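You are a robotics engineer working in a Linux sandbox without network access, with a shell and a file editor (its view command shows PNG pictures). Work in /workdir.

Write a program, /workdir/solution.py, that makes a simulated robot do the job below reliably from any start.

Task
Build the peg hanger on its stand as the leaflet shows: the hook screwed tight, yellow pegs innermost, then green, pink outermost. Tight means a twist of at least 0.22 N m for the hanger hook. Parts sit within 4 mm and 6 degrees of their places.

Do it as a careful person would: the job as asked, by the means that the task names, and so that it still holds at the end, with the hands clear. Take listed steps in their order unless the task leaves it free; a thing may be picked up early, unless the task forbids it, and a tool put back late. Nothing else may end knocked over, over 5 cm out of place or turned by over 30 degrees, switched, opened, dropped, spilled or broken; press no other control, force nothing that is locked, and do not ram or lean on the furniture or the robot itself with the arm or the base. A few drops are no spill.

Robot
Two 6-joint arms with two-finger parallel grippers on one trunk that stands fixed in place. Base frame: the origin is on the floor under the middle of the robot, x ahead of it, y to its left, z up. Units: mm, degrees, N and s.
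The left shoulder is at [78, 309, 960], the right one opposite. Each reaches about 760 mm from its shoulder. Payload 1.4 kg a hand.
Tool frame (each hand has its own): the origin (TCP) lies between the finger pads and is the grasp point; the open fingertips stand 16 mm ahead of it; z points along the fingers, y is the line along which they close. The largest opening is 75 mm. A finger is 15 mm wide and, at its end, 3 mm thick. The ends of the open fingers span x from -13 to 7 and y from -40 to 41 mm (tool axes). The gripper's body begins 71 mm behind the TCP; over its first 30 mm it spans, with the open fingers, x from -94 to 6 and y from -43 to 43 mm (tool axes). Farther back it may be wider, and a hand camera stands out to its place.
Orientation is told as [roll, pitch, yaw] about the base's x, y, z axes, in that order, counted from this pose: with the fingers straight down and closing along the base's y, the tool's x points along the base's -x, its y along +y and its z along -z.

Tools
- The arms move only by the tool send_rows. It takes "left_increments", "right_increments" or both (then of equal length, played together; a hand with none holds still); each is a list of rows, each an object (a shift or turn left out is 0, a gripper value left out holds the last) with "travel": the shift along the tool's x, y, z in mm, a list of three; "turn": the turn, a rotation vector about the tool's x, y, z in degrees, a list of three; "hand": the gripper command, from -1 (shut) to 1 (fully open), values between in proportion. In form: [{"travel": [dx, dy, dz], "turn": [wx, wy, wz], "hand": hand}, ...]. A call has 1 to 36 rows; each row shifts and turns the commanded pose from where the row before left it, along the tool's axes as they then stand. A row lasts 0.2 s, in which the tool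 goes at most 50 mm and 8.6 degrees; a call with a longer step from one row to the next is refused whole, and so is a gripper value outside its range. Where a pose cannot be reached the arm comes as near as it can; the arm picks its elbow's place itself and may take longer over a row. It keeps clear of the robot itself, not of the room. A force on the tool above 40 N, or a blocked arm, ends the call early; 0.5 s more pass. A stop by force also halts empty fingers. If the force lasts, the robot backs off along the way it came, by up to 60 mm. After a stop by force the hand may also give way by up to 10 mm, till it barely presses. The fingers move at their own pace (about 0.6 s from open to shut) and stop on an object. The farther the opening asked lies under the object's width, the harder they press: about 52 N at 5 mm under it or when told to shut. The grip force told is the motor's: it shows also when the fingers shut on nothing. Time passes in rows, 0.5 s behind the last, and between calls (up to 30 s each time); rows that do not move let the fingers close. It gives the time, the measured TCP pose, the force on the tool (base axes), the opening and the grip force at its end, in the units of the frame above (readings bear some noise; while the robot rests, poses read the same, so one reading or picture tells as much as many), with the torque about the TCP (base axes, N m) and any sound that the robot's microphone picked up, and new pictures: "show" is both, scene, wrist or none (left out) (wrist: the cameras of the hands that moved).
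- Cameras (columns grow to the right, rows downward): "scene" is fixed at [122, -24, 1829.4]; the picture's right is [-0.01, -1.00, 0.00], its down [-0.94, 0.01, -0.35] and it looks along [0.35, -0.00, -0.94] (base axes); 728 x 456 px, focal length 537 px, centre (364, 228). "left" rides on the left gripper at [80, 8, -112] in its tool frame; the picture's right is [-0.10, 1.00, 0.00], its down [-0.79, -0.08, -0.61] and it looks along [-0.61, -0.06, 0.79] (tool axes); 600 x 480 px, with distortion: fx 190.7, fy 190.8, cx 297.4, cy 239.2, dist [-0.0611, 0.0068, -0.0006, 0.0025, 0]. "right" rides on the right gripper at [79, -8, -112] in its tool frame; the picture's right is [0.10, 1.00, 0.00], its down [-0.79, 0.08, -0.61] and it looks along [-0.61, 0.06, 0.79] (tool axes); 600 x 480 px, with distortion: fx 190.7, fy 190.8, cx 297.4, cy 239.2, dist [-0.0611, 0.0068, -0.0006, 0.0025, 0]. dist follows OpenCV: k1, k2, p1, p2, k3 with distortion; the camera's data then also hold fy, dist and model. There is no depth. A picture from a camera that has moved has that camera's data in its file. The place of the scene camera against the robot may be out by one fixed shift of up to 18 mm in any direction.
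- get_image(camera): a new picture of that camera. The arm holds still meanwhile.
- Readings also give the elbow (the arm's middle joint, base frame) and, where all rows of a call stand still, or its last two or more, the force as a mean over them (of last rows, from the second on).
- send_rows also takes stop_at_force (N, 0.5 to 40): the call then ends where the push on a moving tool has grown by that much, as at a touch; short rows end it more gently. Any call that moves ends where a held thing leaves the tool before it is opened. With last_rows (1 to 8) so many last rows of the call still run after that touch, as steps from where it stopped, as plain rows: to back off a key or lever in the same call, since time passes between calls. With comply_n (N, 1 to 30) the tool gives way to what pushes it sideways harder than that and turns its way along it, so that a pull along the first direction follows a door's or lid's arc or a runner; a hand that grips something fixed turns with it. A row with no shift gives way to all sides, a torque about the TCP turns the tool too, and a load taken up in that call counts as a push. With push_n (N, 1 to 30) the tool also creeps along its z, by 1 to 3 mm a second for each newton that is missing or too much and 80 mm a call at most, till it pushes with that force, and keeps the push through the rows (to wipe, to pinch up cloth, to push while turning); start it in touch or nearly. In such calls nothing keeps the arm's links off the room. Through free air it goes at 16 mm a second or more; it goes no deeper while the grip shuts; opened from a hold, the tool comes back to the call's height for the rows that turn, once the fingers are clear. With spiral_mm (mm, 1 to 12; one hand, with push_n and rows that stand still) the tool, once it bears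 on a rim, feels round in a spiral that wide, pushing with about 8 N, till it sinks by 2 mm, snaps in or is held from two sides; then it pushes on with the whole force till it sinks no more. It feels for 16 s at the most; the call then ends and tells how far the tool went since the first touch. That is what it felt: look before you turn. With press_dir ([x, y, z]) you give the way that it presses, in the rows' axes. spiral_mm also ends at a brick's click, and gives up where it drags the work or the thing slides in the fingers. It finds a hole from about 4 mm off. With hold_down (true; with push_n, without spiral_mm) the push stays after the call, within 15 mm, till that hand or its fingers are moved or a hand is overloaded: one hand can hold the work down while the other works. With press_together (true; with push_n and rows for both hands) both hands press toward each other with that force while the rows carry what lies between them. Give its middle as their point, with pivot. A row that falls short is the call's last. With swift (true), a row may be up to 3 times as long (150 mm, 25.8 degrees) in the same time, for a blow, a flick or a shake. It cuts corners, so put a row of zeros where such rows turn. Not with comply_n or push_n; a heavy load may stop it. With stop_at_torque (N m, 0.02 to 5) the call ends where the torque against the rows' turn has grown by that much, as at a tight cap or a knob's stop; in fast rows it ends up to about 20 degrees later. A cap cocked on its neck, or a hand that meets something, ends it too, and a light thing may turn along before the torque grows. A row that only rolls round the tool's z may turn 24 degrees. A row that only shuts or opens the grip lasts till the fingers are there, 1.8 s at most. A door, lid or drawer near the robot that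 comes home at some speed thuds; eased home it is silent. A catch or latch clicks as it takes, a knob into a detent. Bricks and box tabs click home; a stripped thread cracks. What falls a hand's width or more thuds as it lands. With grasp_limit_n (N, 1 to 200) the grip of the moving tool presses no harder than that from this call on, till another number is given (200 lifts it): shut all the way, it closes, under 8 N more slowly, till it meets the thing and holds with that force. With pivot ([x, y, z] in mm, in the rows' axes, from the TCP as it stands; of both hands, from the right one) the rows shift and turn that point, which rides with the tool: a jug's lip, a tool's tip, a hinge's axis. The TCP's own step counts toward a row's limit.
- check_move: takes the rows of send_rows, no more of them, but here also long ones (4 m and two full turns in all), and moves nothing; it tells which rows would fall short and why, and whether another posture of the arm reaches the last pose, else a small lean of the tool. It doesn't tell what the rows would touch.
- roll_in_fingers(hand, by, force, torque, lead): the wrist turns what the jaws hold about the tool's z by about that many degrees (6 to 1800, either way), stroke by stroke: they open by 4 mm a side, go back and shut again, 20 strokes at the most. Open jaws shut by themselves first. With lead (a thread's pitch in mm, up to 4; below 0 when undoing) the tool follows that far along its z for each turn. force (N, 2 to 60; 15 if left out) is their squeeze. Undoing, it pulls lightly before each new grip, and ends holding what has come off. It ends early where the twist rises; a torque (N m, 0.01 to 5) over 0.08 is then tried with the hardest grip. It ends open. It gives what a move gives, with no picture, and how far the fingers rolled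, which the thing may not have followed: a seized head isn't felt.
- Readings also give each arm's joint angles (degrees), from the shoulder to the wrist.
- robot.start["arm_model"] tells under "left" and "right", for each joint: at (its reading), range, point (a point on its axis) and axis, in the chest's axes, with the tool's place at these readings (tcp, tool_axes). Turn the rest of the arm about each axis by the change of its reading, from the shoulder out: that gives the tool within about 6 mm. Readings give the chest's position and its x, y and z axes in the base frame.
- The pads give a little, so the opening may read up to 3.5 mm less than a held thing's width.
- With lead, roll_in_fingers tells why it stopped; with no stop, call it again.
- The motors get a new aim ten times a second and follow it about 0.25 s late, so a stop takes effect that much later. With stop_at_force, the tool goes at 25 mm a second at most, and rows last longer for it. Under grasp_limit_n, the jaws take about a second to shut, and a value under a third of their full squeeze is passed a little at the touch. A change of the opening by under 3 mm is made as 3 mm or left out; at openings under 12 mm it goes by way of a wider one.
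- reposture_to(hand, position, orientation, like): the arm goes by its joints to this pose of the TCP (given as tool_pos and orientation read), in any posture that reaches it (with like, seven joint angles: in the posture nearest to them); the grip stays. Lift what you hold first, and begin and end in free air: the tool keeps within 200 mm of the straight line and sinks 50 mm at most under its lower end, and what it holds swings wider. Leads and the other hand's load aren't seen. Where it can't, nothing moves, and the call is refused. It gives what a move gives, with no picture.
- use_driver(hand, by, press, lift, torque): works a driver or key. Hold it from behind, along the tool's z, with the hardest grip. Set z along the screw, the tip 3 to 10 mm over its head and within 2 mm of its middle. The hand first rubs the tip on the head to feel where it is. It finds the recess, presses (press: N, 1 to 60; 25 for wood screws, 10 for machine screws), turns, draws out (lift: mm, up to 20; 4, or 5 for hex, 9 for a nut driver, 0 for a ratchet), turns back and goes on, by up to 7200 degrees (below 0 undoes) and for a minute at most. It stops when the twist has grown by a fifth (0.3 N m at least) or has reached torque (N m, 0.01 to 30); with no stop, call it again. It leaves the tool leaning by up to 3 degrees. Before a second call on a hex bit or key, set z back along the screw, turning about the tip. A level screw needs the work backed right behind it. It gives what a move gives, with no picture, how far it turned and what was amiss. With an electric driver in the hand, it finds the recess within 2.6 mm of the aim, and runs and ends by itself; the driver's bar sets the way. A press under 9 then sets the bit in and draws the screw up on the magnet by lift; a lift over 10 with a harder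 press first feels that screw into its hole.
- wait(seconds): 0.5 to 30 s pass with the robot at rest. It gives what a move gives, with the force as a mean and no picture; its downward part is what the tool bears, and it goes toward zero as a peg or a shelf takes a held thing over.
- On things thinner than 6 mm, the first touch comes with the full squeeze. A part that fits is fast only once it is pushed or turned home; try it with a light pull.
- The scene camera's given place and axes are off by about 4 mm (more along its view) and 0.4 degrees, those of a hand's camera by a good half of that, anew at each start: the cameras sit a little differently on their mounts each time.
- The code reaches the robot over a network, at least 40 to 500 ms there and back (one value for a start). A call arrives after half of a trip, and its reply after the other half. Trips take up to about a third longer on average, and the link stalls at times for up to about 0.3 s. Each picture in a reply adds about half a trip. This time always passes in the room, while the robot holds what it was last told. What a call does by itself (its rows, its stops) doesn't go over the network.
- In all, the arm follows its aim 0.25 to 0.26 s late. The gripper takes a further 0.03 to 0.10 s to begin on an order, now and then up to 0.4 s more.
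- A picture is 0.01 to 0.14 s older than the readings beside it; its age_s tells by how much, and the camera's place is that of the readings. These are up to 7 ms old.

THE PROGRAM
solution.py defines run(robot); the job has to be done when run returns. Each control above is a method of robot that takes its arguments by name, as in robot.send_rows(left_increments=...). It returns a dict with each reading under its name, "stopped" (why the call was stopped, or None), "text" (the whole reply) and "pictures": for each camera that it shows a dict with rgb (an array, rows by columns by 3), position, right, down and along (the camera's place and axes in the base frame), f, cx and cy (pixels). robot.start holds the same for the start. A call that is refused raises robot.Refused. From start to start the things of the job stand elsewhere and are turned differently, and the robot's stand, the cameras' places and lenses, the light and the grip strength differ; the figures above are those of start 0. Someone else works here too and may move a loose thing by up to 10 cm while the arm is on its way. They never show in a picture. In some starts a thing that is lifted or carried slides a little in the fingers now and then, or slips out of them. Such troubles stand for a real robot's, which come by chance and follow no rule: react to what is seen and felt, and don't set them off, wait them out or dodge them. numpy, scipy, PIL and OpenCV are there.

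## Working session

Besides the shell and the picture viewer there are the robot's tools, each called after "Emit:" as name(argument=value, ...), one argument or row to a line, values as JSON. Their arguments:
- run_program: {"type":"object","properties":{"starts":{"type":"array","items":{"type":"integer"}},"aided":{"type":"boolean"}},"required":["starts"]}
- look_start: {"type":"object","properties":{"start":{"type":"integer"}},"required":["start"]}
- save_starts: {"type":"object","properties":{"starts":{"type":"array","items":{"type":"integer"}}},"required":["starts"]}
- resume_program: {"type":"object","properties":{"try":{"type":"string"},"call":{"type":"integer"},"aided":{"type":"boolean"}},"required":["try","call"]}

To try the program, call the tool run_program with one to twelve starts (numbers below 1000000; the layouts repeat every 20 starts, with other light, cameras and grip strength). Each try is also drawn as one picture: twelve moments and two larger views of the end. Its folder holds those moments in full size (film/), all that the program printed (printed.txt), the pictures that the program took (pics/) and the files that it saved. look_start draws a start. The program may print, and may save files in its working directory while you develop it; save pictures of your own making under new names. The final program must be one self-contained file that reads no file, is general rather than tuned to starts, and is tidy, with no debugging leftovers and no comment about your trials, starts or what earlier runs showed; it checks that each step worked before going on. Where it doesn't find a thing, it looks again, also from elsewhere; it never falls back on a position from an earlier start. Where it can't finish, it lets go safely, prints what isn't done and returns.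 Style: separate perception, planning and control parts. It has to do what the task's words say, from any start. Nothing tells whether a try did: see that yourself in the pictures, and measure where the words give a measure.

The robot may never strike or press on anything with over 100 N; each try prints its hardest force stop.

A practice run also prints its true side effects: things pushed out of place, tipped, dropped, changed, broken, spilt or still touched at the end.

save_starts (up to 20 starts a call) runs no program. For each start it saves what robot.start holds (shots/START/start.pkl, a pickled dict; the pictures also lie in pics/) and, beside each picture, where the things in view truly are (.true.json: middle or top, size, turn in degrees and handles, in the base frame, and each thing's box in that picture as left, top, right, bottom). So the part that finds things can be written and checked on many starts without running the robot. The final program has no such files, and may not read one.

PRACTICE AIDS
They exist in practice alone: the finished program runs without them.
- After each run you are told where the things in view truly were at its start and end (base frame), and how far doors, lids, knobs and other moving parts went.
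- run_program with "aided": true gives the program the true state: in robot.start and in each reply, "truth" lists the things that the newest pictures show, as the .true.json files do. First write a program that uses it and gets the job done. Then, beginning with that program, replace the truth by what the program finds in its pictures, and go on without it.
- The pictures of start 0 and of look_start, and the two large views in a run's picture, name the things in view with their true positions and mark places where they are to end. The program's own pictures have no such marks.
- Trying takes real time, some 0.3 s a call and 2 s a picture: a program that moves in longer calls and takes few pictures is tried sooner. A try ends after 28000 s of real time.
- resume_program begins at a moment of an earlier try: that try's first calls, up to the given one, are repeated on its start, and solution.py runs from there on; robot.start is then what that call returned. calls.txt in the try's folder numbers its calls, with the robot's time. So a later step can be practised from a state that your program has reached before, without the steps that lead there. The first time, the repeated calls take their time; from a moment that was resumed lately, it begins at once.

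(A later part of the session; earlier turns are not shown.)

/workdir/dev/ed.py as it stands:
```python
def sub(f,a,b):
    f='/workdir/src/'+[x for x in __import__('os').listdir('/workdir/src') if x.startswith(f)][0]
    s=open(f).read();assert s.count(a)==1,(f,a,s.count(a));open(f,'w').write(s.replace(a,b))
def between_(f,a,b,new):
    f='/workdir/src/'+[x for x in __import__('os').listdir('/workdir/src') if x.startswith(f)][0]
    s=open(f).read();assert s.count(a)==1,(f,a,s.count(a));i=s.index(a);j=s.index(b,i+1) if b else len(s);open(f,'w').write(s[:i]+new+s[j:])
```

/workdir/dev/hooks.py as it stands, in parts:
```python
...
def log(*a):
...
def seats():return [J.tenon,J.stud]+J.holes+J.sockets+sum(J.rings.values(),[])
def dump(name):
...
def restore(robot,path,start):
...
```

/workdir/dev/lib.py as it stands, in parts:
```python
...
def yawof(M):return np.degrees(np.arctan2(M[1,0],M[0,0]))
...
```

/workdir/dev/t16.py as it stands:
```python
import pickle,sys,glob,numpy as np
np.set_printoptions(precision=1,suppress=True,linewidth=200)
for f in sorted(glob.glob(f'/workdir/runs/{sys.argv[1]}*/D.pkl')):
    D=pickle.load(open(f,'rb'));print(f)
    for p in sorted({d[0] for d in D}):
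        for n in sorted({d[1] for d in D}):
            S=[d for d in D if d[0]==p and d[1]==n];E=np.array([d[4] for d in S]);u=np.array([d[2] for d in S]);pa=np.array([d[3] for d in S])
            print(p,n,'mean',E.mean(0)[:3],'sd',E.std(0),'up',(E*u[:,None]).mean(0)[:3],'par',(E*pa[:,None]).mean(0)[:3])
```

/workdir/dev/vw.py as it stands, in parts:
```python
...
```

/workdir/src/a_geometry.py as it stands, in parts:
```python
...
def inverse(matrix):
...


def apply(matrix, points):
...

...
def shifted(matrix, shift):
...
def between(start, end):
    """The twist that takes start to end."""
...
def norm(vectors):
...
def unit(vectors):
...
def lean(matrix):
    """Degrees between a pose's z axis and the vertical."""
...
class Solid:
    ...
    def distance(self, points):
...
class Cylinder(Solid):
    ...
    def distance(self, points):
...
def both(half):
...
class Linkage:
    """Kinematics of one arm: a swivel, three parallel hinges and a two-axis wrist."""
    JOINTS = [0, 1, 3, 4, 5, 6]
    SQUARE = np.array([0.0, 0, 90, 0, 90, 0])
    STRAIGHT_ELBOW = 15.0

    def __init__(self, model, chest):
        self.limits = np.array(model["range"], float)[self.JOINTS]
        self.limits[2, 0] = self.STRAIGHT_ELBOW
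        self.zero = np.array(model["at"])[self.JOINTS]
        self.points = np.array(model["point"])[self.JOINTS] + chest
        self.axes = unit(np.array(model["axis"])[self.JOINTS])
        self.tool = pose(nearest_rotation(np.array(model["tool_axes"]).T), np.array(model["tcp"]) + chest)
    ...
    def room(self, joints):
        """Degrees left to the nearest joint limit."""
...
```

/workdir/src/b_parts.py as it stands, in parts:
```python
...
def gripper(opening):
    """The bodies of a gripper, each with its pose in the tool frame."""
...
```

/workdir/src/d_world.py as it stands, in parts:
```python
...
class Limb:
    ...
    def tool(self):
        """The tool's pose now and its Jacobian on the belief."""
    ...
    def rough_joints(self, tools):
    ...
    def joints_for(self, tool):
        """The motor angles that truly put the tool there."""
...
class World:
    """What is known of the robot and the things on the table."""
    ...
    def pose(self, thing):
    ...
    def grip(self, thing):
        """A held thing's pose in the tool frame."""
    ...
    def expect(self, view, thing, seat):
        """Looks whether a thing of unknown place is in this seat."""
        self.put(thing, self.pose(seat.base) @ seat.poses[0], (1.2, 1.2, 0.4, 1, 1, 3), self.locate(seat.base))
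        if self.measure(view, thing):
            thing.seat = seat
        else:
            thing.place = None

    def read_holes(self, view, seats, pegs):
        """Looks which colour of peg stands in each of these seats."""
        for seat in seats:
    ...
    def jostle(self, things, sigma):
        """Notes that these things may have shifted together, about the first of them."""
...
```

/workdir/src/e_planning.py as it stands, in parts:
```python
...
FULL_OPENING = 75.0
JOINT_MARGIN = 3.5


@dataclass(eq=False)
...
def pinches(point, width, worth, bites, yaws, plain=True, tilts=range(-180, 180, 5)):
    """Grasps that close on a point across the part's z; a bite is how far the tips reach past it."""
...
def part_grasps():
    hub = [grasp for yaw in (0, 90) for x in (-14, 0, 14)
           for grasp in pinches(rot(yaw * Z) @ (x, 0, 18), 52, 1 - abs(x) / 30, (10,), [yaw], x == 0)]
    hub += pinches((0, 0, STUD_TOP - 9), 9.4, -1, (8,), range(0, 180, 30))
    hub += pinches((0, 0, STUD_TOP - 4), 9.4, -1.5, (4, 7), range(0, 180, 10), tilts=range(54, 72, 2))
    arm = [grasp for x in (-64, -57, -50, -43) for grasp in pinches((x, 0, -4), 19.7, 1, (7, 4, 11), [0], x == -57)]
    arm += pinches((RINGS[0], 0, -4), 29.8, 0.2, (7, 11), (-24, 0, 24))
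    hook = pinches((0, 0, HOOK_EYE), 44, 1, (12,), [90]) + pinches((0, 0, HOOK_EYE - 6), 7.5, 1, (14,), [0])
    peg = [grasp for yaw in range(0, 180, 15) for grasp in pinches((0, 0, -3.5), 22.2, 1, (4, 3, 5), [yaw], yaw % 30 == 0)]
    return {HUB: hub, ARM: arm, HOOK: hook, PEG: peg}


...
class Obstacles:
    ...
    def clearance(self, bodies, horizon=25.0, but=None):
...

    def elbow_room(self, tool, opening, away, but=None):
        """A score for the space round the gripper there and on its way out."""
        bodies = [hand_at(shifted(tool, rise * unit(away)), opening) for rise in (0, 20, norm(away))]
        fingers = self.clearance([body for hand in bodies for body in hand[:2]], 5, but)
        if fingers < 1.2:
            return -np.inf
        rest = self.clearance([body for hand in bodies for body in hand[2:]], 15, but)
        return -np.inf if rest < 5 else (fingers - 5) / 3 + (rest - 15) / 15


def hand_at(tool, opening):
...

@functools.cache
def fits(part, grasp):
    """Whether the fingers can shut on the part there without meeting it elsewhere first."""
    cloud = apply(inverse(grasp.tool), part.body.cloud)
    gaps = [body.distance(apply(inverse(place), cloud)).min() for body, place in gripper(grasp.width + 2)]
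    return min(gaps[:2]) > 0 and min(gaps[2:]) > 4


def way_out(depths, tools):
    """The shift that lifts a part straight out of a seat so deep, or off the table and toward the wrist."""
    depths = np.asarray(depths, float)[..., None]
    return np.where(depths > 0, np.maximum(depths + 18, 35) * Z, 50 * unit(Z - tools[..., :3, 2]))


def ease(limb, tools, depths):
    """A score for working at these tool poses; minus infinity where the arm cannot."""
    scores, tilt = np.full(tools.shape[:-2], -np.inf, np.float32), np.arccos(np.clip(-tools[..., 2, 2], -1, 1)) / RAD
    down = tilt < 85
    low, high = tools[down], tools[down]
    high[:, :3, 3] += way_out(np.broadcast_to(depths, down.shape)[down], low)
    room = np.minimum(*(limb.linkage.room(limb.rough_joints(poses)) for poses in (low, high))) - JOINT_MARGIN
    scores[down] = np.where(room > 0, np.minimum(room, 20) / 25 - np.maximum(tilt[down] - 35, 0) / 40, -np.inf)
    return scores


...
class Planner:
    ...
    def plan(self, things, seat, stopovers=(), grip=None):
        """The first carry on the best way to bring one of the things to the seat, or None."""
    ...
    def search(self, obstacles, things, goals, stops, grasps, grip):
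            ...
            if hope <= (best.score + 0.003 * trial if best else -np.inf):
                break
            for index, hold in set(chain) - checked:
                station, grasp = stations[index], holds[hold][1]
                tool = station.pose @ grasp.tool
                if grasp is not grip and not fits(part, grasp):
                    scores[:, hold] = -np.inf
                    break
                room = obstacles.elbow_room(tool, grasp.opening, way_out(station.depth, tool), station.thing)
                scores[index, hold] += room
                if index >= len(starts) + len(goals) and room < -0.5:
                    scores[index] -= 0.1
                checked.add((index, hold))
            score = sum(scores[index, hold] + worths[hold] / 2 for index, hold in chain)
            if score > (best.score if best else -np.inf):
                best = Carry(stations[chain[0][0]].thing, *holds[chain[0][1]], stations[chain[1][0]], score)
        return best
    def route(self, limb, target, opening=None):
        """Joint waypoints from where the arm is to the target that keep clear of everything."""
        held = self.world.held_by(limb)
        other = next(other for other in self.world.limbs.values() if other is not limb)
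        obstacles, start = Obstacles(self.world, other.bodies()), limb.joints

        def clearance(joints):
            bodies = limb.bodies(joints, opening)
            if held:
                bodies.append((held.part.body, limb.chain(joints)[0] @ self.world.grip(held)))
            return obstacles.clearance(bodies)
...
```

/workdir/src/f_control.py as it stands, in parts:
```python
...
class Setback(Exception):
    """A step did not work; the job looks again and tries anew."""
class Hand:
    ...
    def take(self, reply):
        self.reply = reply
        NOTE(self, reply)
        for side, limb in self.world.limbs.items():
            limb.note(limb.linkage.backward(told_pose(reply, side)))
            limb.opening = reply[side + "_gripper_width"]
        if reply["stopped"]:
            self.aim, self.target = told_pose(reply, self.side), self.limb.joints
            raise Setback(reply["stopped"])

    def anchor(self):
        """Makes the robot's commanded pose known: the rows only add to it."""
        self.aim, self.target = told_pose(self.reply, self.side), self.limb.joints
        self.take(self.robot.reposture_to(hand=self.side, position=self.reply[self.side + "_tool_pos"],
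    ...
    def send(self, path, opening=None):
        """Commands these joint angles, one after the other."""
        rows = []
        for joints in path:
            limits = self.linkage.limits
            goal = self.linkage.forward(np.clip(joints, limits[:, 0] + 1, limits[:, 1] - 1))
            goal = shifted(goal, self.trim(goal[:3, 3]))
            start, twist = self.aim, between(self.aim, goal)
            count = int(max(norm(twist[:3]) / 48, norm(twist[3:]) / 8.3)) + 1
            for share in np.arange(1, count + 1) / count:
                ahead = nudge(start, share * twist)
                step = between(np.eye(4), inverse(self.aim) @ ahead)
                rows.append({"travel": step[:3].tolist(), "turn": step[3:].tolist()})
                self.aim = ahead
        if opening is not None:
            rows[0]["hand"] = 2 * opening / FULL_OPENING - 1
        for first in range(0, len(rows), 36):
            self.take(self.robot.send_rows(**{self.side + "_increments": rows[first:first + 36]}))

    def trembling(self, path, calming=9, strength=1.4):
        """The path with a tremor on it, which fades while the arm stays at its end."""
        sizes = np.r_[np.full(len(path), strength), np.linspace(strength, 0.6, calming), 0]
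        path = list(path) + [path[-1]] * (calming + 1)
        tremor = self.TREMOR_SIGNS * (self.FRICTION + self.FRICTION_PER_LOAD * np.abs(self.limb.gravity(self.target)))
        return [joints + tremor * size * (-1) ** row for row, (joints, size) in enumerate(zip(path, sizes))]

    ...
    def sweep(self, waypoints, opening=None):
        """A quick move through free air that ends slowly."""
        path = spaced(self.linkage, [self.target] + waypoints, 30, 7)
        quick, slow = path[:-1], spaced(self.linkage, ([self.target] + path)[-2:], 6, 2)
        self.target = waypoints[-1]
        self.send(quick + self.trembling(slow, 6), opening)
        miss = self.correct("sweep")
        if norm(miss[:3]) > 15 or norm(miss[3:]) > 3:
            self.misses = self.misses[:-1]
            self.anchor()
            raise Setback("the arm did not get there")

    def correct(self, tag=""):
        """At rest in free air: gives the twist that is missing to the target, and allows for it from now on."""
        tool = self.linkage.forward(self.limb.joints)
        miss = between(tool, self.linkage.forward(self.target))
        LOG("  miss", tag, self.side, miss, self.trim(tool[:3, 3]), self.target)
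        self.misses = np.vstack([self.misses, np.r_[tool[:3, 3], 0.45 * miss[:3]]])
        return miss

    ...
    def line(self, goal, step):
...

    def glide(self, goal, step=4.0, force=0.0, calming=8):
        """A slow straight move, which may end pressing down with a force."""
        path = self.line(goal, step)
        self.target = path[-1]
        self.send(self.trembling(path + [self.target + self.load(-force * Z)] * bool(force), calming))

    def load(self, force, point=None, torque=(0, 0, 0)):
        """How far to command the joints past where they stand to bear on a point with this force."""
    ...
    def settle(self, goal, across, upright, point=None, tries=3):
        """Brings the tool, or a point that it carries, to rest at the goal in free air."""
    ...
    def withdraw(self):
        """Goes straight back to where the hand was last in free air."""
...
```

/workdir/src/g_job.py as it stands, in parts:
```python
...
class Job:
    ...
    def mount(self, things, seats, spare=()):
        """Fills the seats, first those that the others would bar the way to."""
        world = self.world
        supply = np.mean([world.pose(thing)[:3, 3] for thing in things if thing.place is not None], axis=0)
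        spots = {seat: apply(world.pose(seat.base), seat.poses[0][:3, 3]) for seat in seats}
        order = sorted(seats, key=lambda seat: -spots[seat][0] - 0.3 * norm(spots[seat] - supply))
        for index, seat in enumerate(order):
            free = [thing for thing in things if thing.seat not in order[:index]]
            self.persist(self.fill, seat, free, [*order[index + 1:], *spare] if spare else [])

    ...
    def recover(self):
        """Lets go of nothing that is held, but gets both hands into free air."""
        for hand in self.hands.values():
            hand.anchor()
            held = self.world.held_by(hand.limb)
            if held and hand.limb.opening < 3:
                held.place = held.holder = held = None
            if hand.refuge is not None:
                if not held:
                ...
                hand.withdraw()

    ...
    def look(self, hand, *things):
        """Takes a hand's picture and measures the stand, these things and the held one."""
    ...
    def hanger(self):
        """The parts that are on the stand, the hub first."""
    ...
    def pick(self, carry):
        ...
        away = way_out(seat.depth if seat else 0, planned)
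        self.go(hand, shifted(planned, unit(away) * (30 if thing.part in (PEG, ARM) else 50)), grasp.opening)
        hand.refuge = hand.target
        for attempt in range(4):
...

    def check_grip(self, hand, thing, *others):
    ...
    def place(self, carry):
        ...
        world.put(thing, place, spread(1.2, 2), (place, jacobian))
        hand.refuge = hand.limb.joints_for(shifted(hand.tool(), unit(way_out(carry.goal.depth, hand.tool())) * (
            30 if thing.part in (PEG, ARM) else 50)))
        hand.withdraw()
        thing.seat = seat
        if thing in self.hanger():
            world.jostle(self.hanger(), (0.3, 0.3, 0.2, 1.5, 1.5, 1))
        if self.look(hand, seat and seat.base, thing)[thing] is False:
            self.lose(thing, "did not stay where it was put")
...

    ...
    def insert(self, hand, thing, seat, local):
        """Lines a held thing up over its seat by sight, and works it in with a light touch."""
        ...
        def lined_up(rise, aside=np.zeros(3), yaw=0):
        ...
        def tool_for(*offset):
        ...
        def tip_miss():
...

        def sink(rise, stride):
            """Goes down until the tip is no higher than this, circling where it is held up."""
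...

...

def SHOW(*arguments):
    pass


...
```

Emit:
run_program(
  starts=[20,23,26],
)

```text
start 20: the program ran to its end; ended at 346 s after 132 calls; force stops 0; side effects: none; picture: runs/018_start20/film.png
truly, at the start (base frame, mm): hanger hub middle [551.0, 158.0, 765.0], turned -94.0 degrees; hanger arm middle [414.0, 295.0, 761.0], turned -74.0 degrees; hanger arm middle [462.0, 308.0, 761.0], turned -74.0 degrees; hanger arm middle [510.0, 322.0, 761.0], turned -74.0 degrees; hanger arm middle [558.0, 336.0, 761.0], turned -74.0 degrees; hanging peg middle [510.0, -369.0, 797.0], turned -90.0 degrees; hanging peg middle [460.0, -231.0, 797.0], turned -90.0 degrees; hanging peg middle [460.0, -369.0, 797.0], turned -90.0 degrees; hanging peg middle [560.0, -369.0, 797.0], turned -90.0 degrees; hanging peg middle [460.0, -323.0, 797.0], turned -90.0 degrees; hanging peg middle [510.0, -277.0, 797.0], turned -90.0 degrees; hanging peg middle [560.0, -231.0, 797.0], turned -90.0 degrees; hanging peg middle [510.0, -231.0, 797.0], turned -90.0 degrees; hanging peg middle [560.0, -277.0, 797.0], turned -90.0 degrees; hanging peg middle [560.0, -323.0, 797.0], turned -90.0 degrees; hanging peg middle [460.0, -277.0, 797.0], turned -90.0 degrees
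truly, at the end (base frame, mm): hanger hub middle [551.0, 158.0, 765.0], turned -94.0 degrees; hanger arm middle [414.0, 295.0, 761.0], turned -74.0 degrees; hanger arm middle [462.0, 308.0, 761.0], turned -74.0 degrees; hanger arm middle [510.0, 322.0, 761.0], turned -74.0 degrees; hanger arm middle [558.0, 336.0, 761.0], turned -74.0 degrees; hanging peg middle [510.0, -369.0, 797.0], turned -90.0 degrees; hanging peg middle [460.0, -231.0, 797.0], turned -90.0 degrees; hanging peg middle [460.0, -369.0, 797.0], turned -90.0 degrees; hanging peg middle [560.0, -369.0, 797.0], turned -90.0 degrees; hanging peg middle [460.0, -323.0, 797.0], turned -90.0 degrees; hanging peg middle [510.0, -277.0, 797.0], turned -90.0 degrees; hanging peg middle [560.0, -231.0, 797.0], turned -90.0 degrees; hanging peg middle [510.0, -231.0, 797.0], turned -90.0 degrees; hanging peg middle [560.0, -277.0, 797.0], turned -90.0 degrees; hanging peg middle [560.0, -323.0, 797.0], turned -90.0 degrees; hanging peg middle [460.0, -277.0, 797.0], turned -90.0 degrees

start 23: the program ran to its end; ended at 336 s after 132 calls; force stops 0; side effects: none; picture: runs/018_start23/film.png
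truly, at the start (base frame, mm): hanger hub middle [666.0, 200.0, 765.0], turned -71.0 degrees; hanger arm middle [395.0, 251.0, 761.0], turned -81.0 degrees; hanger arm middle [444.0, 259.0, 761.0], turned -81.0 degrees; hanger arm middle [494.0, 266.0, 761.0], turned -81.0 degrees; hanger arm middle [543.0, 274.0, 761.0], turned -81.0 degrees; hanging peg middle [510.0, -369.0, 797.0], turned -90.0 degrees; hanging peg middle [460.0, -231.0, 797.0], turned -90.0 degrees; hanging peg middle [460.0, -369.0, 797.0], turned -90.0 degrees; hanging peg middle [560.0, -369.0, 797.0], turned -90.0 degrees; hanging peg middle [460.0, -323.0, 797.0], turned -90.0 degrees; hanging peg middle [510.0, -277.0, 797.0], turned -90.0 degrees; hanging peg middle [560.0, -231.0, 797.0], turned -90.0 degrees; hanging peg middle [510.0, -231.0, 797.0], turned -90.0 degrees; hanging peg middle [560.0, -277.0, 797.0], turned -90.0 degrees; hanging peg middle [560.0, -323.0, 797.0], turned -90.0 degrees; hanging peg middle [460.0, -277.0, 797.0], turned -90.0 degrees
truly, at the end (base frame, mm): hanger hub middle [666.0, 200.0, 765.0], turned -71.0 degrees; hanger arm middle [395.0, 251.0, 761.0], turned -81.0 degrees; hanger arm middle [444.0, 259.0, 761.0], turned -81.0 degrees; hanger arm middle [494.0, 266.0, 761.0], turned -81.0 degrees; hanger arm middle [543.0, 274.0, 761.0], turned -81.0 degrees; hanging peg middle [510.0, -369.0, 797.0], turned -90.0 degrees; hanging peg middle [460.0, -231.0, 797.0], turned -90.0 degrees; hanging peg middle [460.0, -369.0, 797.0], turned -90.0 degrees; hanging peg middle [560.0, -369.0, 797.0], turned -90.0 degrees; hanging peg middle [460.0, -323.0, 797.0], turned -90.0 degrees; hanging peg middle [510.0, -277.0, 797.0], turned -90.0 degrees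; hanging peg middle [560.0, -231.0, 797.0], turned -90.0 degrees; hanging peg middle [510.0, -231.0, 797.0], turned -90.0 degrees; hanging peg middle [560.0, -277.0, 797.0], turned -90.0 degrees; hanging peg middle [560.0, -323.0, 797.0], turned -90.0 degrees; hanging peg middle [460.0, -277.0, 797.0], turned -90.0 degrees

start 26: the program ran to its end; ended at 340 s after 132 calls; force stops 0; side effects: none; picture: runs/018_start26/film.png
truly, at the start (base frame, mm): hanger hub middle [682.0, 204.0, 765.0], turned -54.0 degrees; hanger arm middle [413.0, 324.0, 761.0], turned -80.0 degrees; hanger arm middle [462.0, 332.0, 761.0], turned -80.0 degrees; hanger arm middle [511.0, 341.0, 761.0], turned -80.0 degrees; hanger arm middle [561.0, 349.0, 761.0], turned -80.0 degrees; hanging peg middle [510.0, -369.0, 797.0], turned -90.0 degrees; hanging peg middle [460.0, -231.0, 797.0], turned -90.0 degrees; hanging peg middle [460.0, -369.0, 797.0], turned -90.0 degrees; hanging peg middle [560.0, -369.0, 797.0], turned -90.0 degrees; hanging peg middle [460.0, -323.0, 797.0], turned -90.0 degrees; hanging peg middle [510.0, -277.0, 797.0], turned -90.0 degrees; hanging peg middle [560.0, -231.0, 797.0], turned -90.0 degrees; hanging peg middle [510.0, -231.0, 797.0], turned -90.0 degrees; hanging peg middle [560.0, -277.0, 797.0], turned -90.0 degrees; hanging peg middle [560.0, -323.0, 797.0], turned -90.0 degrees; hanging peg middle [460.0, -277.0, 797.0], turned -90.0 degrees
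truly, at the end (base frame, mm): hanger hub middle [682.0, 204.0, 765.0], turned -54.0 degrees; hanger arm middle [413.0, 324.0, 761.0], turned -80.0 degrees; hanger arm middle [462.0, 332.0, 761.0], turned -80.0 degrees; hanger arm middle [511.0, 341.0, 761.0], turned -80.0 degrees; hanger arm middle [561.0, 349.0, 761.0], turned -80.0 degrees; hanging peg middle [510.0, -369.0, 797.0], turned -90.0 degrees; hanging peg middle [460.0, -231.0, 797.0], turned -90.0 degrees; hanging peg middle [460.0, -369.0, 797.0], turned -90.0 degrees; hanging peg middle [560.0, -369.0, 797.0], turned -90.0 degrees; hanging peg middle [460.0, -323.0, 797.0], turned -90.0 degrees; hanging peg middle [510.0, -277.0, 797.0], turned -90.0 degrees; hanging peg middle [560.0, -231.0, 797.0], turned -90.0 degrees; hanging peg middle [510.0, -231.0, 797.0], turned -90.0 degrees; hanging peg middle [560.0, -277.0, 797.0], turned -90.0 degrees; hanging peg middle [560.0, -323.0, 797.0], turned -90.0 degrees; hanging peg middle [460.0, -277.0, 797.0], turned -90.0 degrees
```

```bash
cd /workdir; python dev/t16.py 018; tail -3 runs/018*/log.txt | cut -c1-300
```

```text
/workdir/runs/018_start20/D.pkl
25.0 a mean [-1.2  0.3  0.5] sd [0.6 0.5 1.3 0.1 0.3 0.1] up [0.3 0.2 1. ] par [0.2 0.1 0.4]
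25.0 b mean [-0.8  0.5 -0.1] sd [0.8 0.8 0.6 0.1 0.1 0.1] up [0.  0.  0.1] par [-0.4 -0.1  0.5]
25.0 c mean [-0.6  0.7 -0.1] sd [0.6 0.6 0.6 0.1 0.1 0.1] up [0.  0.4 0.2] par [-0.3 -0.3  0.2]
25.0 d mean [-0.6  0.4  0. ] sd [0.9 0.7 1.1 0.1 0.2 0.1] up [0.1 0.3 0.8] par [-0.5  0.3 -0.2]
52.0 a mean [-0.6  0.3 -0.4] sd [0.9 0.4 1.5 0.1 0.3 0. ] up [ 0.1 -0.   0.1] par [ 0.5 -0.   0.1]
52.0 b mean [-0.4  0.7 -1. ] sd [0.3 0.7 1.4 0.1 0.2 0.1] up [-0.1 -0.4 -1.1] par [-0.3 -0.1 -0.4]
52.0 c mean [-0.6  0.2 -1.2] sd [0.6 0.2 2.1 0.1 0.2 0.1] up [ 0.3 -0.2 -1.2] par [ 0.3 -0.1  1.1]
52.0 d mean [-0.4  0.5 -1.1] sd [0.7 0.7 3.  0.2 0.3 0.1] up [-0.1 -0.  -0.4] par [-0.1 -0.1  0.5]
/workdir/runs/018_start23/D.pkl
25.0 a mean [-0.4  0.2  0.7] sd [0.9 0.6 1.1 0.1 0.3 0.1] up [0.4 0.1 0.8] par [-0.   0.5  0.2]
25.0 b mean [-0.3 -0.3 -0.3] sd [0.9 0.5 0.5 0.1 0.2 0.1] up [-0.2  0.3 -0.1] par [ 0.7 -0.1 -0.1]
25.0 c mean [-0.9 -0.3  0.5] sd [0.8 1.2 0.9 0.1 0.2 0.1] up [-0.1  0.  -0.4] par [0.2 0.3 0.3]
25.0 d mean [-1.3 -0.3 -0.2] sd [1.5 1.1 1.2 0.1 0.3 0.1] up [-0.2  0.4 -0.1] par [-1.2 -0.2 -0.9]
52.0 a mean [ 0.   0.7 -1.5] sd [1.  0.8 2.  0.1 0.1 0.1] up [ 0.3 -0.1  0.7] par [-0.1  0.1 -1.2]
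52.0 b mean [ 0.4  0.3 -0.8] sd [0.8 0.6 2.4 0.1 0.1 0.1] up [-0.1 -0.4  0. ] par [-0.3 -0.2  0.9]
52.0 c mean [-0.2 -0.4 -3.3] sd [1.4 0.9 2.8 0.2 0.3 0.1] up [-0.   0.4 -0.7] par [0.9 0.1 1.3]
52.0 d mean [-0.4  0.1  0.9] sd [1.2 0.8 3.6 0.2 0.2 0.1] up [-0.3 -0.1 -1.1] par [-0.6 -0.  -0.6]
/workdir/runs/018_start26/D.pkl
25.0 a mean [ 0.5  1.2 -0.5] sd [0.9 0.5 1.2 0.1 0.2 0.1] up [-0.6 -0.2  0.5] par [0.4 0.1 0.8]
25.0 b mean [ 0.2  1.2 -1.6] sd [1.1 0.5 0.7 0.1 0.2 0.1] up [-0.5  0.2  0.3] par [0.2 0.1 0.3]
25.0 c mean [ 0.2  1.2 -1. ] sd [0.8 0.6 0.7 0.1 0.1 0.1] up [-0.2 -0.1 -0.1] par [-0.2  0.4  0.2]
25.0 d mean [ 0.7  1.3 -1.2] sd [1.4 0.5 1.5 0.2 0.3 0.1] up [-0.  -0.  -0.2] par [-1.   0.1 -1.2]
52.0 a mean [ 0.8  0.1 -0.1] sd [0.7 1.1 2.6 0.2 0.3 0.1] up [-0.1 -0.2 -0.3] par [-0.1  0.1 -0.2]
52.0 b mean [ 0.5  0.1 -1.2] sd [0.4 0.9 1.8 0.1 0.2 0.1] up [-0.1  0.1 -0.6] par [ 0.  -0.5  0.3]
52.0 c mean [ 0.2  0.3 -3.7] sd [1.1 1.  2.4 0.2 0.2 0.1] up [-0.4  0.2 -0.4] par [ 0.8 -0.9  1.2]
52.0 d mean [ 0.2 -0.2 -0.3] sd [1.  1.  1.8 0.1 0.2 0.1] up [-0.6 -0.1 -0. ] par [ 0.1 -0.1 -0.3]tail: option used in invalid context -- 3
```

```bash
cd /workdir/dev; python - <<'EOF'
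from ed import *
sub('a_','STRAIGHT_ELBOW = 15.0','STRAIGHT_ELBOW = 28.0')
between_('e_','@functools.cache','def way_out','''@functools.cache
def fits(part, grasp):
    """Whether the fingers can shut on the part there, even if a little off, without meeting it elsewhere first."""
    cloud = apply(inverse(grasp.tool), part.body.cloud)
    cloud = np.vstack([cloud + (x, 0, -1.5) for x in both(2.5)])
    gaps = [body.distance(apply(inverse(place), cloud)).min() for body, place in gripper(grasp.width + 2)]
    return min(gaps[:2]) > 0 and min(gaps[2:]) > 3


''')
sub('e_','29.8, 0.2, (7, 11), (-24, 0, 24))','29.8, 0.2, (7, 9), [0])\n    arm += pinches((RINGS[0], 0, -4), 29.8, -0.1, (7, 9), (-20, -10, 10, 20), tilts=range(-40, 41, 5))')
sub('e_','''    def elbow_room(self, tool, opening, away, but=None):
        """A score for the space round the gripper there and on its way out."""
        bodies = [hand_at(shifted(tool, rise * unit(away)), opening) for rise in (0, 20, norm(away))]
        fingers = self.clearance([body for hand in bodies for body in hand[:2]], 5, but)
        if fingers < 1.2:
''','''    def elbow_room(self, tool, opening, depth, but, least):
        """A score for the space round the gripper there and on its ways in and out."""
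        shifts = [0 * Z, 0.6 * way_in(tool)] + [share * way_out(depth, tool) for share in (0.5, 1)]
        bodies = [hand_at(shifted(tool, shift), opening) for shift in shifts]
        fingers = self.clearance([body for hand in bodies for body in hand[:2]], 5, but)
        if fingers < least:
''')
between_('e_','def way_out','def ease','''def way_in(tools):
    """The shift to where an empty hand waits before a grasp and after it: upward and toward the wrist."""
    return 40 * unit(Z - tools[..., :3, 2])


def way_out(depths, tools):
    """The shift that lifts a part straight out of a seat so deep, or off the table."""
    depths = np.asarray(depths, float)[..., None]
    return np.where(depths > 0, (depths + 18) * Z, 1.2 * way_in(tools))


''')
sub('e_','''obstacles.elbow_room(tool, grasp.opening, way_out(station.depth, tool), station.thing)''',
 '''obstacles.elbow_room(tool, grasp.opening, station.depth, station.thing,
                                            -3 if grasp is grip and not station.seat else 1.2)''')
sub('f_','''            raise Setback(reply["stopped"])
''','''            raise Setback(reply["stopped"])
        if "out of reach" in reply["text"]:
            self.anchor()
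            raise Setback("the arm fell short")
''')
sub('f_','calming=9, strength=1.4):','calming=10, strength=1.6):')
sub('f_','np.linspace(strength, 0.6, calming)','np.linspace(strength, 0.55, calming)')
sub('f_','self.trembling(slow, 6)','self.trembling(slow, 7)')
sub('f_','force=0.0, calming=8)','force=0.0, calming=10)')
sub('f_','0.45 * miss[:3]','0.3 * np.clip(miss[:3], -5, 5)')
sub('f_','''        path = self.line(goal, step)
''','''        path = self.line(goal, step)
        if self.linkage.room(path[-1]) < min(-1, self.linkage.room(self.target) - 1):
            raise Setback("the arm does not reach that far")
''')
sub('f_','np.clip(joints, limits[:, 0] + 1, limits[:, 1] - 1)','np.clip(joints, limits[:, 0] + (1, 1, -3, 1, 1, 1), limits[:, 1] - 1)')
sub('g_','''            hand.anchor()
            held = self''','''            held = self''')
sub('g_','''self.go(hand, shifted(planned, unit(away) * (30 if thing.part in (PEG, ARM) else 50)), grasp.opening)''','''self.go(hand, shifted(planned, way_in(planned) * (1 if thing.part in (PEG, ARM) else 1.4)), grasp.opening)''')
sub('g_','''        hand.refuge = hand.limb.joints_for(shifted(hand.tool(), unit(way_out(carry.goal.depth, hand.tool())) * (
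            30 if thing.part in (PEG, ARM) else 50)))
        hand.withdraw()
        thing.seat = seat
        if thing in self.hanger():
            world.jostle(self.hanger(), (0.3, 0.3, 0.2, 1.5, 1.5, 1))
''','''        thing.seat = seat
        if thing in self.hanger():
            world.jostle(self.hanger(), (0.3, 0.3, 0.2, 1.5, 1.5, 1))
        hand.refuge = hand.limb.joints_for(shifted(hand.tool(), way_in(hand.tool()) * (1 if thing.part in (PEG, ARM) else 1.4)))
        hand.withdraw()
''')
sub('g_','''        order = sorted(seats, key=lambda seat: -spots[seat][0] - 0.3 * norm(spots[seat] - supply))
''','''        order = sorted(seats, key=lambda seat: -spots[seat][0] - 0.3 * norm(spots[seat] - supply))
        if seats is self.sockets:
            order = [seats[(seats.index(far) + across) % 4] for far in order[:2] for across in (0, 2)]
''')
between_('g_','        def sink(rise, stride):','def SHOW','''        def hover(slack):
            for attempt in range(4):
                hand.settle(tool_for(seat.depth + 8), slack, 3.5, apply(lined_up(seat.depth + 8), seat.tip), 2)
                self.check_grip(hand, thing, seat.base)
                LOG("hover", tip_miss(), between(lined_up(0), world.pose(thing))[3:])
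                if norm(tip_miss()[:2]) < slack + 0.3 * attempt:
                    return

        def sink(rise, stride, patience):
            """Goes down until the tip is no higher than this; where it is held up, tries a little aside."""
            for stall in range(patience):
                aside, yaw = next(probes) if stall or rise else (np.zeros(3), 0)
                before = np.inf
                while tip_miss()[2] < before - 2:
                    before = tip_miss()[2]
                    hand.glide(tool_for(max(rise, before - stride), aside, yaw), stride / 6, 1 + stall / 2, 5)
                    self.look(hand, seat.base)
                    LOG("sink", stall, tip_miss(), between(lined_up(0), world.pose(thing))[3:])
                    if tip_miss()[2] < rise + 2.5:
                        return True
            return False

        probes = ((rot(137 * n * Z) @ X * 0.6 * np.sqrt(n), (0, 0, 2, -2)[n % 4] * (1 + n // 4)) for n in itertools.count())
        self.go(hand, tool_for(seat.depth + 18))
        hand.refuge = hand.target
        self.check_grip(hand, thing, seat.base)
        for _ in range(5):
            hover(2.5 if thing.part is PEG else 1.5)
            if sink(seat.depth - 6, 16, 2):
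                probes = ((rot(137 * n * Z) @ X * 0.6 * np.sqrt(n), 0) for n in itertools.count())
                if sink(0, 14 + seat.depth / 5, 6):
                    return
                break
        raise Setback(f"the {thing} does not go in")


''')
EOF
cd ..; python dev/h3.py p 3 9 17 2>&1 | cut -c1-200
```

```text
{'hub': (2376, 648), 'arm': (2288, 216), 'hook': (288, 144), 'peg': (5184, 432)}
3 hub [666. 200.] l -1.6 w52 az19/40>az-45/40 0s
  arms yaw -81 4
    315 l -2.7 w30 az-81/45>az-45/45 0s
    45 l -5.1 w30 az-81/20>az60/28@400,-40,60 1s | r -1.5 w20 az60/32>az45/40 0s
    225 l -4.6 w30 az-81/20>az-135/28@400,0,-135 1s | r -1.2 w20 az45/33>az45/25 0s
    135 l -2.5 w30 az79/20>az-65/20 0s
    yellow [583.  48.] r -7.0 w22 az-0/30>az15/30@487,-48,15 3s | l -3.5 w22 az-30/40>az-30/40 1s
    yellow [583. -48.] r -3.4 w22 az60/40>az30/40 1s
    yellow [487.  48.] r -3.0 w22 az-30/35>az45/35 1s
    yellow [487. -48.] r -2.2 w22 az15/25>az15/25 0s
    green [611.  76.] l -4.7 w22 az-45/55>az-60/55 2s
    green [611. -76.] r -3.4 w22 az-0/40>az30/40 1s
    green [459.  76.] r -2.6 w22 az-45/35>az30/35 0s
    green [459. -76.] r -2.2 w22 az30/25>az15/25 0s
    pink [640. 105.] l -5.1 w22 az-30/65>az-60/65 2s
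    pink [ 640. -105.] r -3.8 w22 az-0/45>az30/45 1s
    pink [430. 105.] r -2.7 w22 az45/35>az45/35 0s
    pink [ 430. -105.] r -2.3 w22 az-15/25>az15/25 0s
9 hub [718. 238.] l -4.3 w9 az8/45>az-15/45 1s
  arms yaw -117 4
    315 l -5.2 w30 az63/10>az60/2@400,0,-120 1s | l -1.5 w20 az-120/32>az-45/40 0s
    45 l -5.1 w30 az63/10>az-135/2@400,-40,45 1s | r -1.5 w20 az45/32>az45/40 0s
    225 l -4.6 w30 az63/0>az-45/8@400,0,135 1s | r -1.2 w20 az-45/33>az45/25 0s
    135 l -2.2 w30 az63/20>az-45/20 0s
    yellow [583.  48.] l -6.5 w22 az-60/80>az-60/80 3s
    yellow [583. -48.] r -3.3 w22 az-0/40>az45/40 1s
    yellow [487.  48.] r -2.4 w22 az-0/35>az45/35 0s
    yellow [487. -48.] r -2.2 w22 az-15/25>az15/25 0s
    green [611.  76.] l -5.1 w22 az-60/65>az-45/65 2s
    green [611. -76.] r -3.5 w22 az-0/45>az0/45 1s
    green [459.  76.] r -2.7 w22 az45/35>az45/35 0s
    green [459. -76.] r -2.1 w22 az15/20>az30/20 0s
    pink [640. 105.] l -4.5 w22 az-45/55>az-45/55 2s
    pink [ 640. -105.] r -3.8 w22 az-0/45>az30/45 1s
    pink [430. 105.] r -2.4 w22 az-0/35>az30/35 0s
    pink [ 430. -105.] r -1.9 w22 az-0/20>az-0/20 0s
17 hub [782. 181.] l -6.5 w9 az-9/62>az-55/62 1s
  arms yaw -111 4
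    315 l -3.6 w30 az-101/40>az-35/40 1s
    45 l -5.1 w30 az-111/20>az60/28@400,-40,60 1s | r -1.5 w20 az60/32>az45/40 0s
    225 r -2.7 w30 az69/45>az45/45 0s
    135 l -2.2 w30 az69/20>az-45/20 0s
    yellow [583.  48.] r -7.0 w22 az-0/30>az15/30@487,-48,15 3s | l -3.5 w22 az-30/40>az-30/40 1s
    yellow [583. -48.] r -3.0 w22 az-0/40>az30/40 1s
    yellow [487.  48.] r -2.8 w22 az-15/35>az45/35 1s
    yellow [487. -48.] r -2.2 w22 az-15/25>az15/25 0s
    green [611.  76.] l -5.1 w22 az-60/65>az-45/65 2s
    green [611. -76.] r -3.5 w22 az-15/45>az-0/45 1s
    green [459.  76.] r -2.4 w22 az-0/35>az30/35 0s
    green [459. -76.] r -2.1 w22 az15/20>az30/20 0s
    pink [640. 105.] l -4.5 w22 az-45/55>az-45/55 2s
    pink [ 640. -105.] r -3.8 w22 az30/45>az-0/45 1s
    pink [430. 105.] r -2.4 w22 az-0/35>az30/35 0s
    pink [ 430. -105.] r -2.3 w22 az-15/25>az15/25 0s
```

```bash
cd /workdir; cat > dev/t14.py <<'EOF'
import sys;sys.path.insert(0,'/workdir/dev')
from lib import *
st=pickle.load(open('/workdir/shots/0/start.pkl','rb'));W=World(st)
L=W.limbs['left'];y=np.arange(-180,180,2)
for z in (915,930,950):
    for tilt in range(25,95,10):
        out=np.array([L.linkage.room(L.rough_joints(at(535,0,z,yaw)@pose(rot((180-tilt)*Y))@at(2,0,-4))) for yaw in y])
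        print(z,tilt,*[f'>{m}: {y[out>m][[0,-1]] if (out>m).any() else None} {(out>m).sum()*2}' for m in (3,8)],round(out.max(),1))
for tilt in (45,60):
  for yaw in range(-110,50,20):print(tilt,yaw,L.rough_joints(at(535,0,920,yaw)@pose(rot((180-tilt)*Y))))
EOF
python dev/t14.py; cp runs/017_start20/parked.pkl dev/s20_arms.pkl; cp runs/017_start20/start.pkl dev/s20_start.pkl; tail -2 runs/017_start20/calls.txt
```

```text
915 25 >3: None 0 >8: None 0 -5.0
915 35 >3: [-80  16] 98 >8: [-78  14] 94 33.9
915 45 >3: [-92  28] 122 >8: [-90  26] 118 53.5
915 55 >3: [-98  34] 134 >8: [-96  32] 130 68.4
915 65 >3: [-100   36] 138 >8: [-100   36] 138 69.3
915 75 >3: [-102   38] 142 >8: [-102   38] 142 53.3
915 85 >3: [-104   38] 144 >8: [-96  32] 130 36.9
930 25 >3: None 0 >8: None 0 -16.1
930 35 >3: [-76  12] 90 >8: [-74  10] 86 30.6
930 45 >3: [-90  26] 118 >8: [-88  24] 114 51.2
930 55 >3: [-96  32] 130 >8: [-96  30] 128 66.6
930 65 >3: [-100   36] 138 >8: [-100   34] 136 70.3
930 75 >3: [-102   38] 142 >8: [-102   36] 140 55.2
930 85 >3: [-104   38] 144 >8: [-96  32] 130 38.7
950 25 >3: None 0 >8: None 0 -19.9
950 35 >3: [-70   6] 78 >8: [-68   2] 72 25.4
950 45 >3: [-86  22] 110 >8: [-86  20] 108 47.7
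950 55 >3: [-94  30] 126 >8: [-94  28] 124 63.9
950 65 >3: [-98  34] 134 >8: [-98  34] 134 71.9
950 75 >3: [-102   36] 140 >8: [-100   36] 138 58.3
950 85 >3: [-102   38] 142 >8: [-96  32] 130 41.4
45 -110 [ 23.42  70.85  -4.72 110.46  45.1  -85.17]
45 -90 [ 24.19  57.64  37.97  62.11  49.83 -57.58]
45 -70 [ 26.14  43.49  65.49  35.23  60.66 -34.2 ]
45 -50 [ 29.12  37.73  76.57  22.64  75.4  -15.1 ]
45 -30 [32.68 36.27 79.37 19.39 91.89  1.89]
45 -10 [ 36.16  38.61  74.88  24.6  108.17  19.15]
45 10 [ 38.94  45.61  61.39  39.7  122.22  39.06]
45 30 [ 40.62  67.4   18.5   75.75 131.84  63.55]
60 -110 [ 19.71  73.67  -2.59 109.42  30.   -90.57]
60 -90 [ 20.52  48.7   61.87  38.17  35.8  -53.18]
60 -70 [ 23.14  36.4   86.73   7.04  50.81 -28.08]
60 -50 [ 27.49  30.88  97.8   -6.67  70.64 -11.7 ]
60 -30 [ 32.9   29.41 100.68 -10.05  92.51   1.45]
60 -10 [ 38.15  31.75  96.08  -4.61 114.12  14.98]
60 10 [ 42.15  38.36  82.75  12.15 133.14  32.76]
60 30 [ 44.35  53.76  51.79  49.39 146.5   60.73]
186 442.4 s get_image
187 450.6 s send_rows
```

```bash
cd /workdir/dev; python - <<'EOF'
from ed import *
sub('e_','''    hook = pinches((0, 0, HOOK_EYE), 44, 1, (12,), [90]) + pinches((0, 0, HOOK_EYE - 6), 7.5, 1, (14,), [0])
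''','''    hook = pinches((0, 0, HOOK_EYE), 44, 1, (12,), [90], tilts=HOOK_TILTS)
    hook += pinches((0, 0, HOOK_EYE - 2), 7.5, 1, (16,), [0], tilts=HOOK_TILTS)
''')
sub('e_','JOINT_MARGIN = 3.5\n','JOINT_MARGIN = 3.5\nHOOK_TILTS = (45, 50, 55)\n')
EOF
cd ..; cat > solution.py <<'EOF'
import sys;sys.path.insert(0,'/workdir/dev')
import hooks
from hooks import *
def heading(T):return np.degrees(np.arctan2(-T[0,1],T[1,1]))
def run(robot):
    J=restore(robot,'/workdir/dev/s20_arms.pkl','/workdir/dev/s20_start.pkl');W=J.world;H=J.hands['left'];hook=J.hook
    try:
        c=J.plan([hook],J.stud,[]);J.pick(c)
        local=min(J.stud.poses,key=lambda l:abs(heading(W.pose(J.hub)@l@inverse(W.grip(hook)))-14))
        def rel():
            R=inverse(W.pose(J.hub))@W.pose(hook);return R[:3,3],round(yawof(R),1),round(lean(R),1),'hub lean',round(lean(W.pose(J.hub)),1)
        def tool_for(z,yaw=0):return W.pose(J.hub)@at(z=z,yaw=yaw)@local@inverse(W.grip(hook))
        J.go(H,tool_for(22));J.look(H,J.hub)
        for i in range(2):H.settle(tool_for(9),1,3);J.look(H,J.hub);log('hover',*rel())
        for i in range(3):
            H.glide(tool_for(-4),2,1+i);J.look(H,J.hub);log('down',*rel(),H.reply['left_ft_force'],H.reply['left_torque'])
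        dump('onstud')
        z=rel()[0][2]-local[2,3]
        for a in (30,60,90):
            path=[H.limb.joints_for(tool_for(z-1,-b)) for b in np.arange(a-27,a+1,3)];H.target=path[-1]
            H.send(H.trembling([q+H.load(-3*Z) for q in path],5));J.look(H,J.hub);log('turn',a,*rel(),H.reply['left_ft_force'],H.reply['left_torque'],H.target-H.limb.joints)
        dump('turned')
    except Exception:log(traceback.format_exc())
EOF
```

```text
(no output)
```

Emit:
resume_program(
  try="017_start20",
  call=187,
)

```text
start 20: the program ran to its end; ended at 518 s after 27 calls; force stops 0; side effects: sock hook is still touched; picture: runs/019_start20/film.png
truly, at the start (base frame, mm): hanger hub middle [551.0, 158.0, 765.0], turned -94.0 degrees; hanger arm middle [414.0, 295.0, 761.0], turned -74.0 degrees; hanger arm middle [462.0, 308.0, 761.0], turned -74.0 degrees; hanger arm middle [510.0, 322.0, 761.0], turned -74.0 degrees; hanger arm middle [558.0, 336.0, 761.0], turned -74.0 degrees; hanging peg middle [510.0, -369.0, 797.0], turned -90.0 degrees; hanging peg middle [460.0, -231.0, 797.0], turned -90.0 degrees; hanging peg middle [460.0, -369.0, 797.0], turned -90.0 degrees; hanging peg middle [560.0, -369.0, 797.0], turned -90.0 degrees; hanging peg middle [460.0, -323.0, 797.0], turned -90.0 degrees; hanging peg middle [510.0, -277.0, 797.0], turned -90.0 degrees; hanging peg middle [560.0, -231.0, 797.0], turned -90.0 degrees; hanging peg middle [510.0, -231.0, 797.0], turned -90.0 degrees; hanging peg middle [560.0, -277.0, 797.0], turned -90.0 degrees; hanging peg middle [560.0, -323.0, 797.0], turned -90.0 degrees; hanging peg middle [460.0, -277.0, 797.0], turned -90.0 degrees
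truly, at the end (base frame, mm): hanger hub middle [535.0, 0.0, 851.0], turned -137.0 degrees; hanger arm middle [600.0, 60.0, 845.0], turned 43.0 degrees; hanger arm middle [476.0, 65.0, 847.0], turned 133.0 degrees; hanger arm middle [595.0, -65.0, 845.0], turned -47.0 degrees; hanger arm middle [471.0, -60.0, 847.0], turned -137.0 degrees; hanging peg middle [510.0, -369.0, 797.0], turned -90.0 degrees; hanging peg middle [460.0, -231.0, 797.0], turned -90.0 degrees; hanging peg middle [460.0, -369.0, 797.0], turned -90.0 degrees; hanging peg middle [560.0, -369.0, 797.0], turned -90.0 degrees; hanging peg middle [460.0, -323.0, 797.0], turned -90.0 degrees; hanging peg middle [510.0, -277.0, 797.0], turned -90.0 degrees; hanging peg middle [560.0, -231.0, 797.0], turned -90.0 degrees; hanging peg middle [510.0, -231.0, 797.0], turned -90.0 degrees; hanging peg middle [560.0, -277.0, 797.0], turned -90.0 degrees; hanging peg middle [560.0, -323.0, 797.0], turned -90.0 degrees; hanging peg middle [460.0, -277.0, 797.0], turned -90.0 degrees
```

```bash
cd /workdir; cut -c1-190 runs/019_start20/log.txt; python dev/vw.py 4 1.5 150,120,450,420 runs/019_start20 2 3 6 9 2r 6r 9r 12r
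```

```text
[0] PLAN white hook left -1.69 44 [664.74 236.5  739.94] [531.42  -1.01 875.26] True [ 0.69  0.18 -0.71]
[458]   miss sweep left [ 2.14  0.58  1.43  0.11 -0.57 -0.02] [ 1.2  -0.06  1.09] [  1.64  47.73  77.19  11.01  75.08 -11.42]
   see #1 | stand 0.80/0.4 5.4 X14 | arm 0.87/0.9 3.1 X11 | hook 0.69/1.0 0.5 X3
[458] pick [ 22.86  -7.84 -50.6    0.01  -0.78  -0.28] [-0.05  0.07  0.02 -0.11 -0.07 -0.28]
[463]   miss settle left [ 0.35 -0.07  0.29  0.01 -0.26 -0.13] [1.7  0.1  1.47] [  2.33  57.53  71.41   6.79  75.31 -11.05]
   see #2 | stand 0.92/0.2 1.4 X1 | arm 0.81/0.8 3.6 X21 | hook 0.63/1.0 0.5 X2
[463] pick [ 0.98 -0.37 -0.3  -0.29 -0.3  -0.02] [-0.18  0.11 -0.   -0.18 -0.14 -0.21]
[466] shut 43.80 44
   see #3 | stand 0.81/0.4 1.7 X4 | hook 0.70/1.0 1.5 X2
[476]   miss sweep left [-0.    0.42 -0.81 -0.17 -0.49  0.06] [ 1.48 -0.38  3.19] [ 38.9   48.93  47.47  54.75 123.38  50.08]
   see #4 | stand 0.55/0.2 1.7 X2 | hub 0.41/0.5 0.8 X1 | hook 0.64/1.0 1.0 X2
[480]   miss settle left [-0.16 -0.25  1.34 -0.36 -0.67 -0.01] [ 1.59 -0.31  3.22] [ 38.91  47.58  52.92  50.03 123.18  49.4 ]
   see #5 | stand 0.59/0.4 1.8 X2 | hub 0.42/0.4 1.2 X3 | hook 0.70/1.0 0.8 X1
[480] hover [-0.71  0.34 57.49] -29.80 0.80 hub lean 0.80
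[484]   miss settle left [ 1.81  0.04  1.6  -0.2  -0.96  0.06] [ 1.54 -0.38  3.62] [ 38.87  47.37  53.25  49.78 122.99  49.26]
[487]   miss settle left [ 1.31  0.34  0.8  -0.27 -0.78  0.16] [ 2.07 -0.37  4.09] [ 38.87  47.37  53.25  49.78 122.99  49.26]
[490]   miss settle left [-0.99  0.34 -3.   -0.13 -0.51  0.17] [ 2.44 -0.26  4.26] [ 38.87  47.37  53.25  49.78 122.99  49.26]
   see #6 | stand 0.54/0.3 1.2 X1 | hub 0.37/0.5 1.2 X2 | hook 0.65/1.0 0.4 X2
[490] hover [ 0.38  0.13 62.11] -30.40 0.70 hub lean 0.80
   see #7 | stand 0.51/0.4 1.1 X4 | hub 0.45/0.4 1.2 X2 | hook 0.69/1.0 1.2 X4
[496] down [-0.19  0.39 50.1 ] -30.20 0.30 hub lean 0.80 [-1.5, 1.0, 0.1] [0.0, 0.0, 0.01]
   see #8 | stand 0.59/0.4 1.0 X3 | hub 0.41/0.4 1.5 X5 | hook 0.70/1.0 1.0 X3
[500] down [ 0.22  0.91 50.02] -30.30 0.50 hub lean 0.80 [1.4, -1.4, 3.6] [0.12, 0.02, -0.01]
   see #9 | stand 0.59/0.4 0.9 X4 | hub 0.46/0.4 1.8 X5 | hook 0.68/1.0 0.7 X2
[504] down [ 0.11  0.85 50.07] -30.30 0.40 hub lean 0.80 [0.9, -0.4, 3.0] [0.09, 0.02, -0.05]
[504] DUMP onstud call 21 real 276 cpu 7
   see #10 | stand 0.70/0.4 1.6 X7 | hub 0.58/0.4 0.9 X25 | hook 0.70/0.9 0.3 X1
[508] turn 30 [ 0.51  0.57 49.63] -58.60 0.30 hub lean 0.80 [2.0, -1.3, 2.5] [0.04, -0.07, 0.06] [ 0.01 -0.59  1.33 -1.21 -0.33  0.01]
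   see #11 | stand 0.84/0.3 1.6 X2 | hub 0.73/0.4 1.0 X10 | hook 0.69/1.0 0.8 X2
[513] turn 60 [-0.35  0.52 49.34] -89.60 0.40 hub lean 0.70 [-3.5, 0.2, 1.0] [-0.01, -0.18, 0.06] [-0.01 -0.4   0.94 -1.14 -0.33  0.17]
   see #12 | stand 0.65/0.4 2.0 X7 | hub 0.47/0.4 0.7 X13 | hook 0.75/1.0 0.8 X11
[517] turn 90 [ 0.6   0.51 50.03] -120.20 0.40 hub lean 0.80 [-0.5, -0.8, 0.8] [0.0, -0.17, 0.05] [-0.1  -0.64  1.47 -1.41 -0.49  0.37]
[517] DUMP turned call 27 real 292 cpu 8
```

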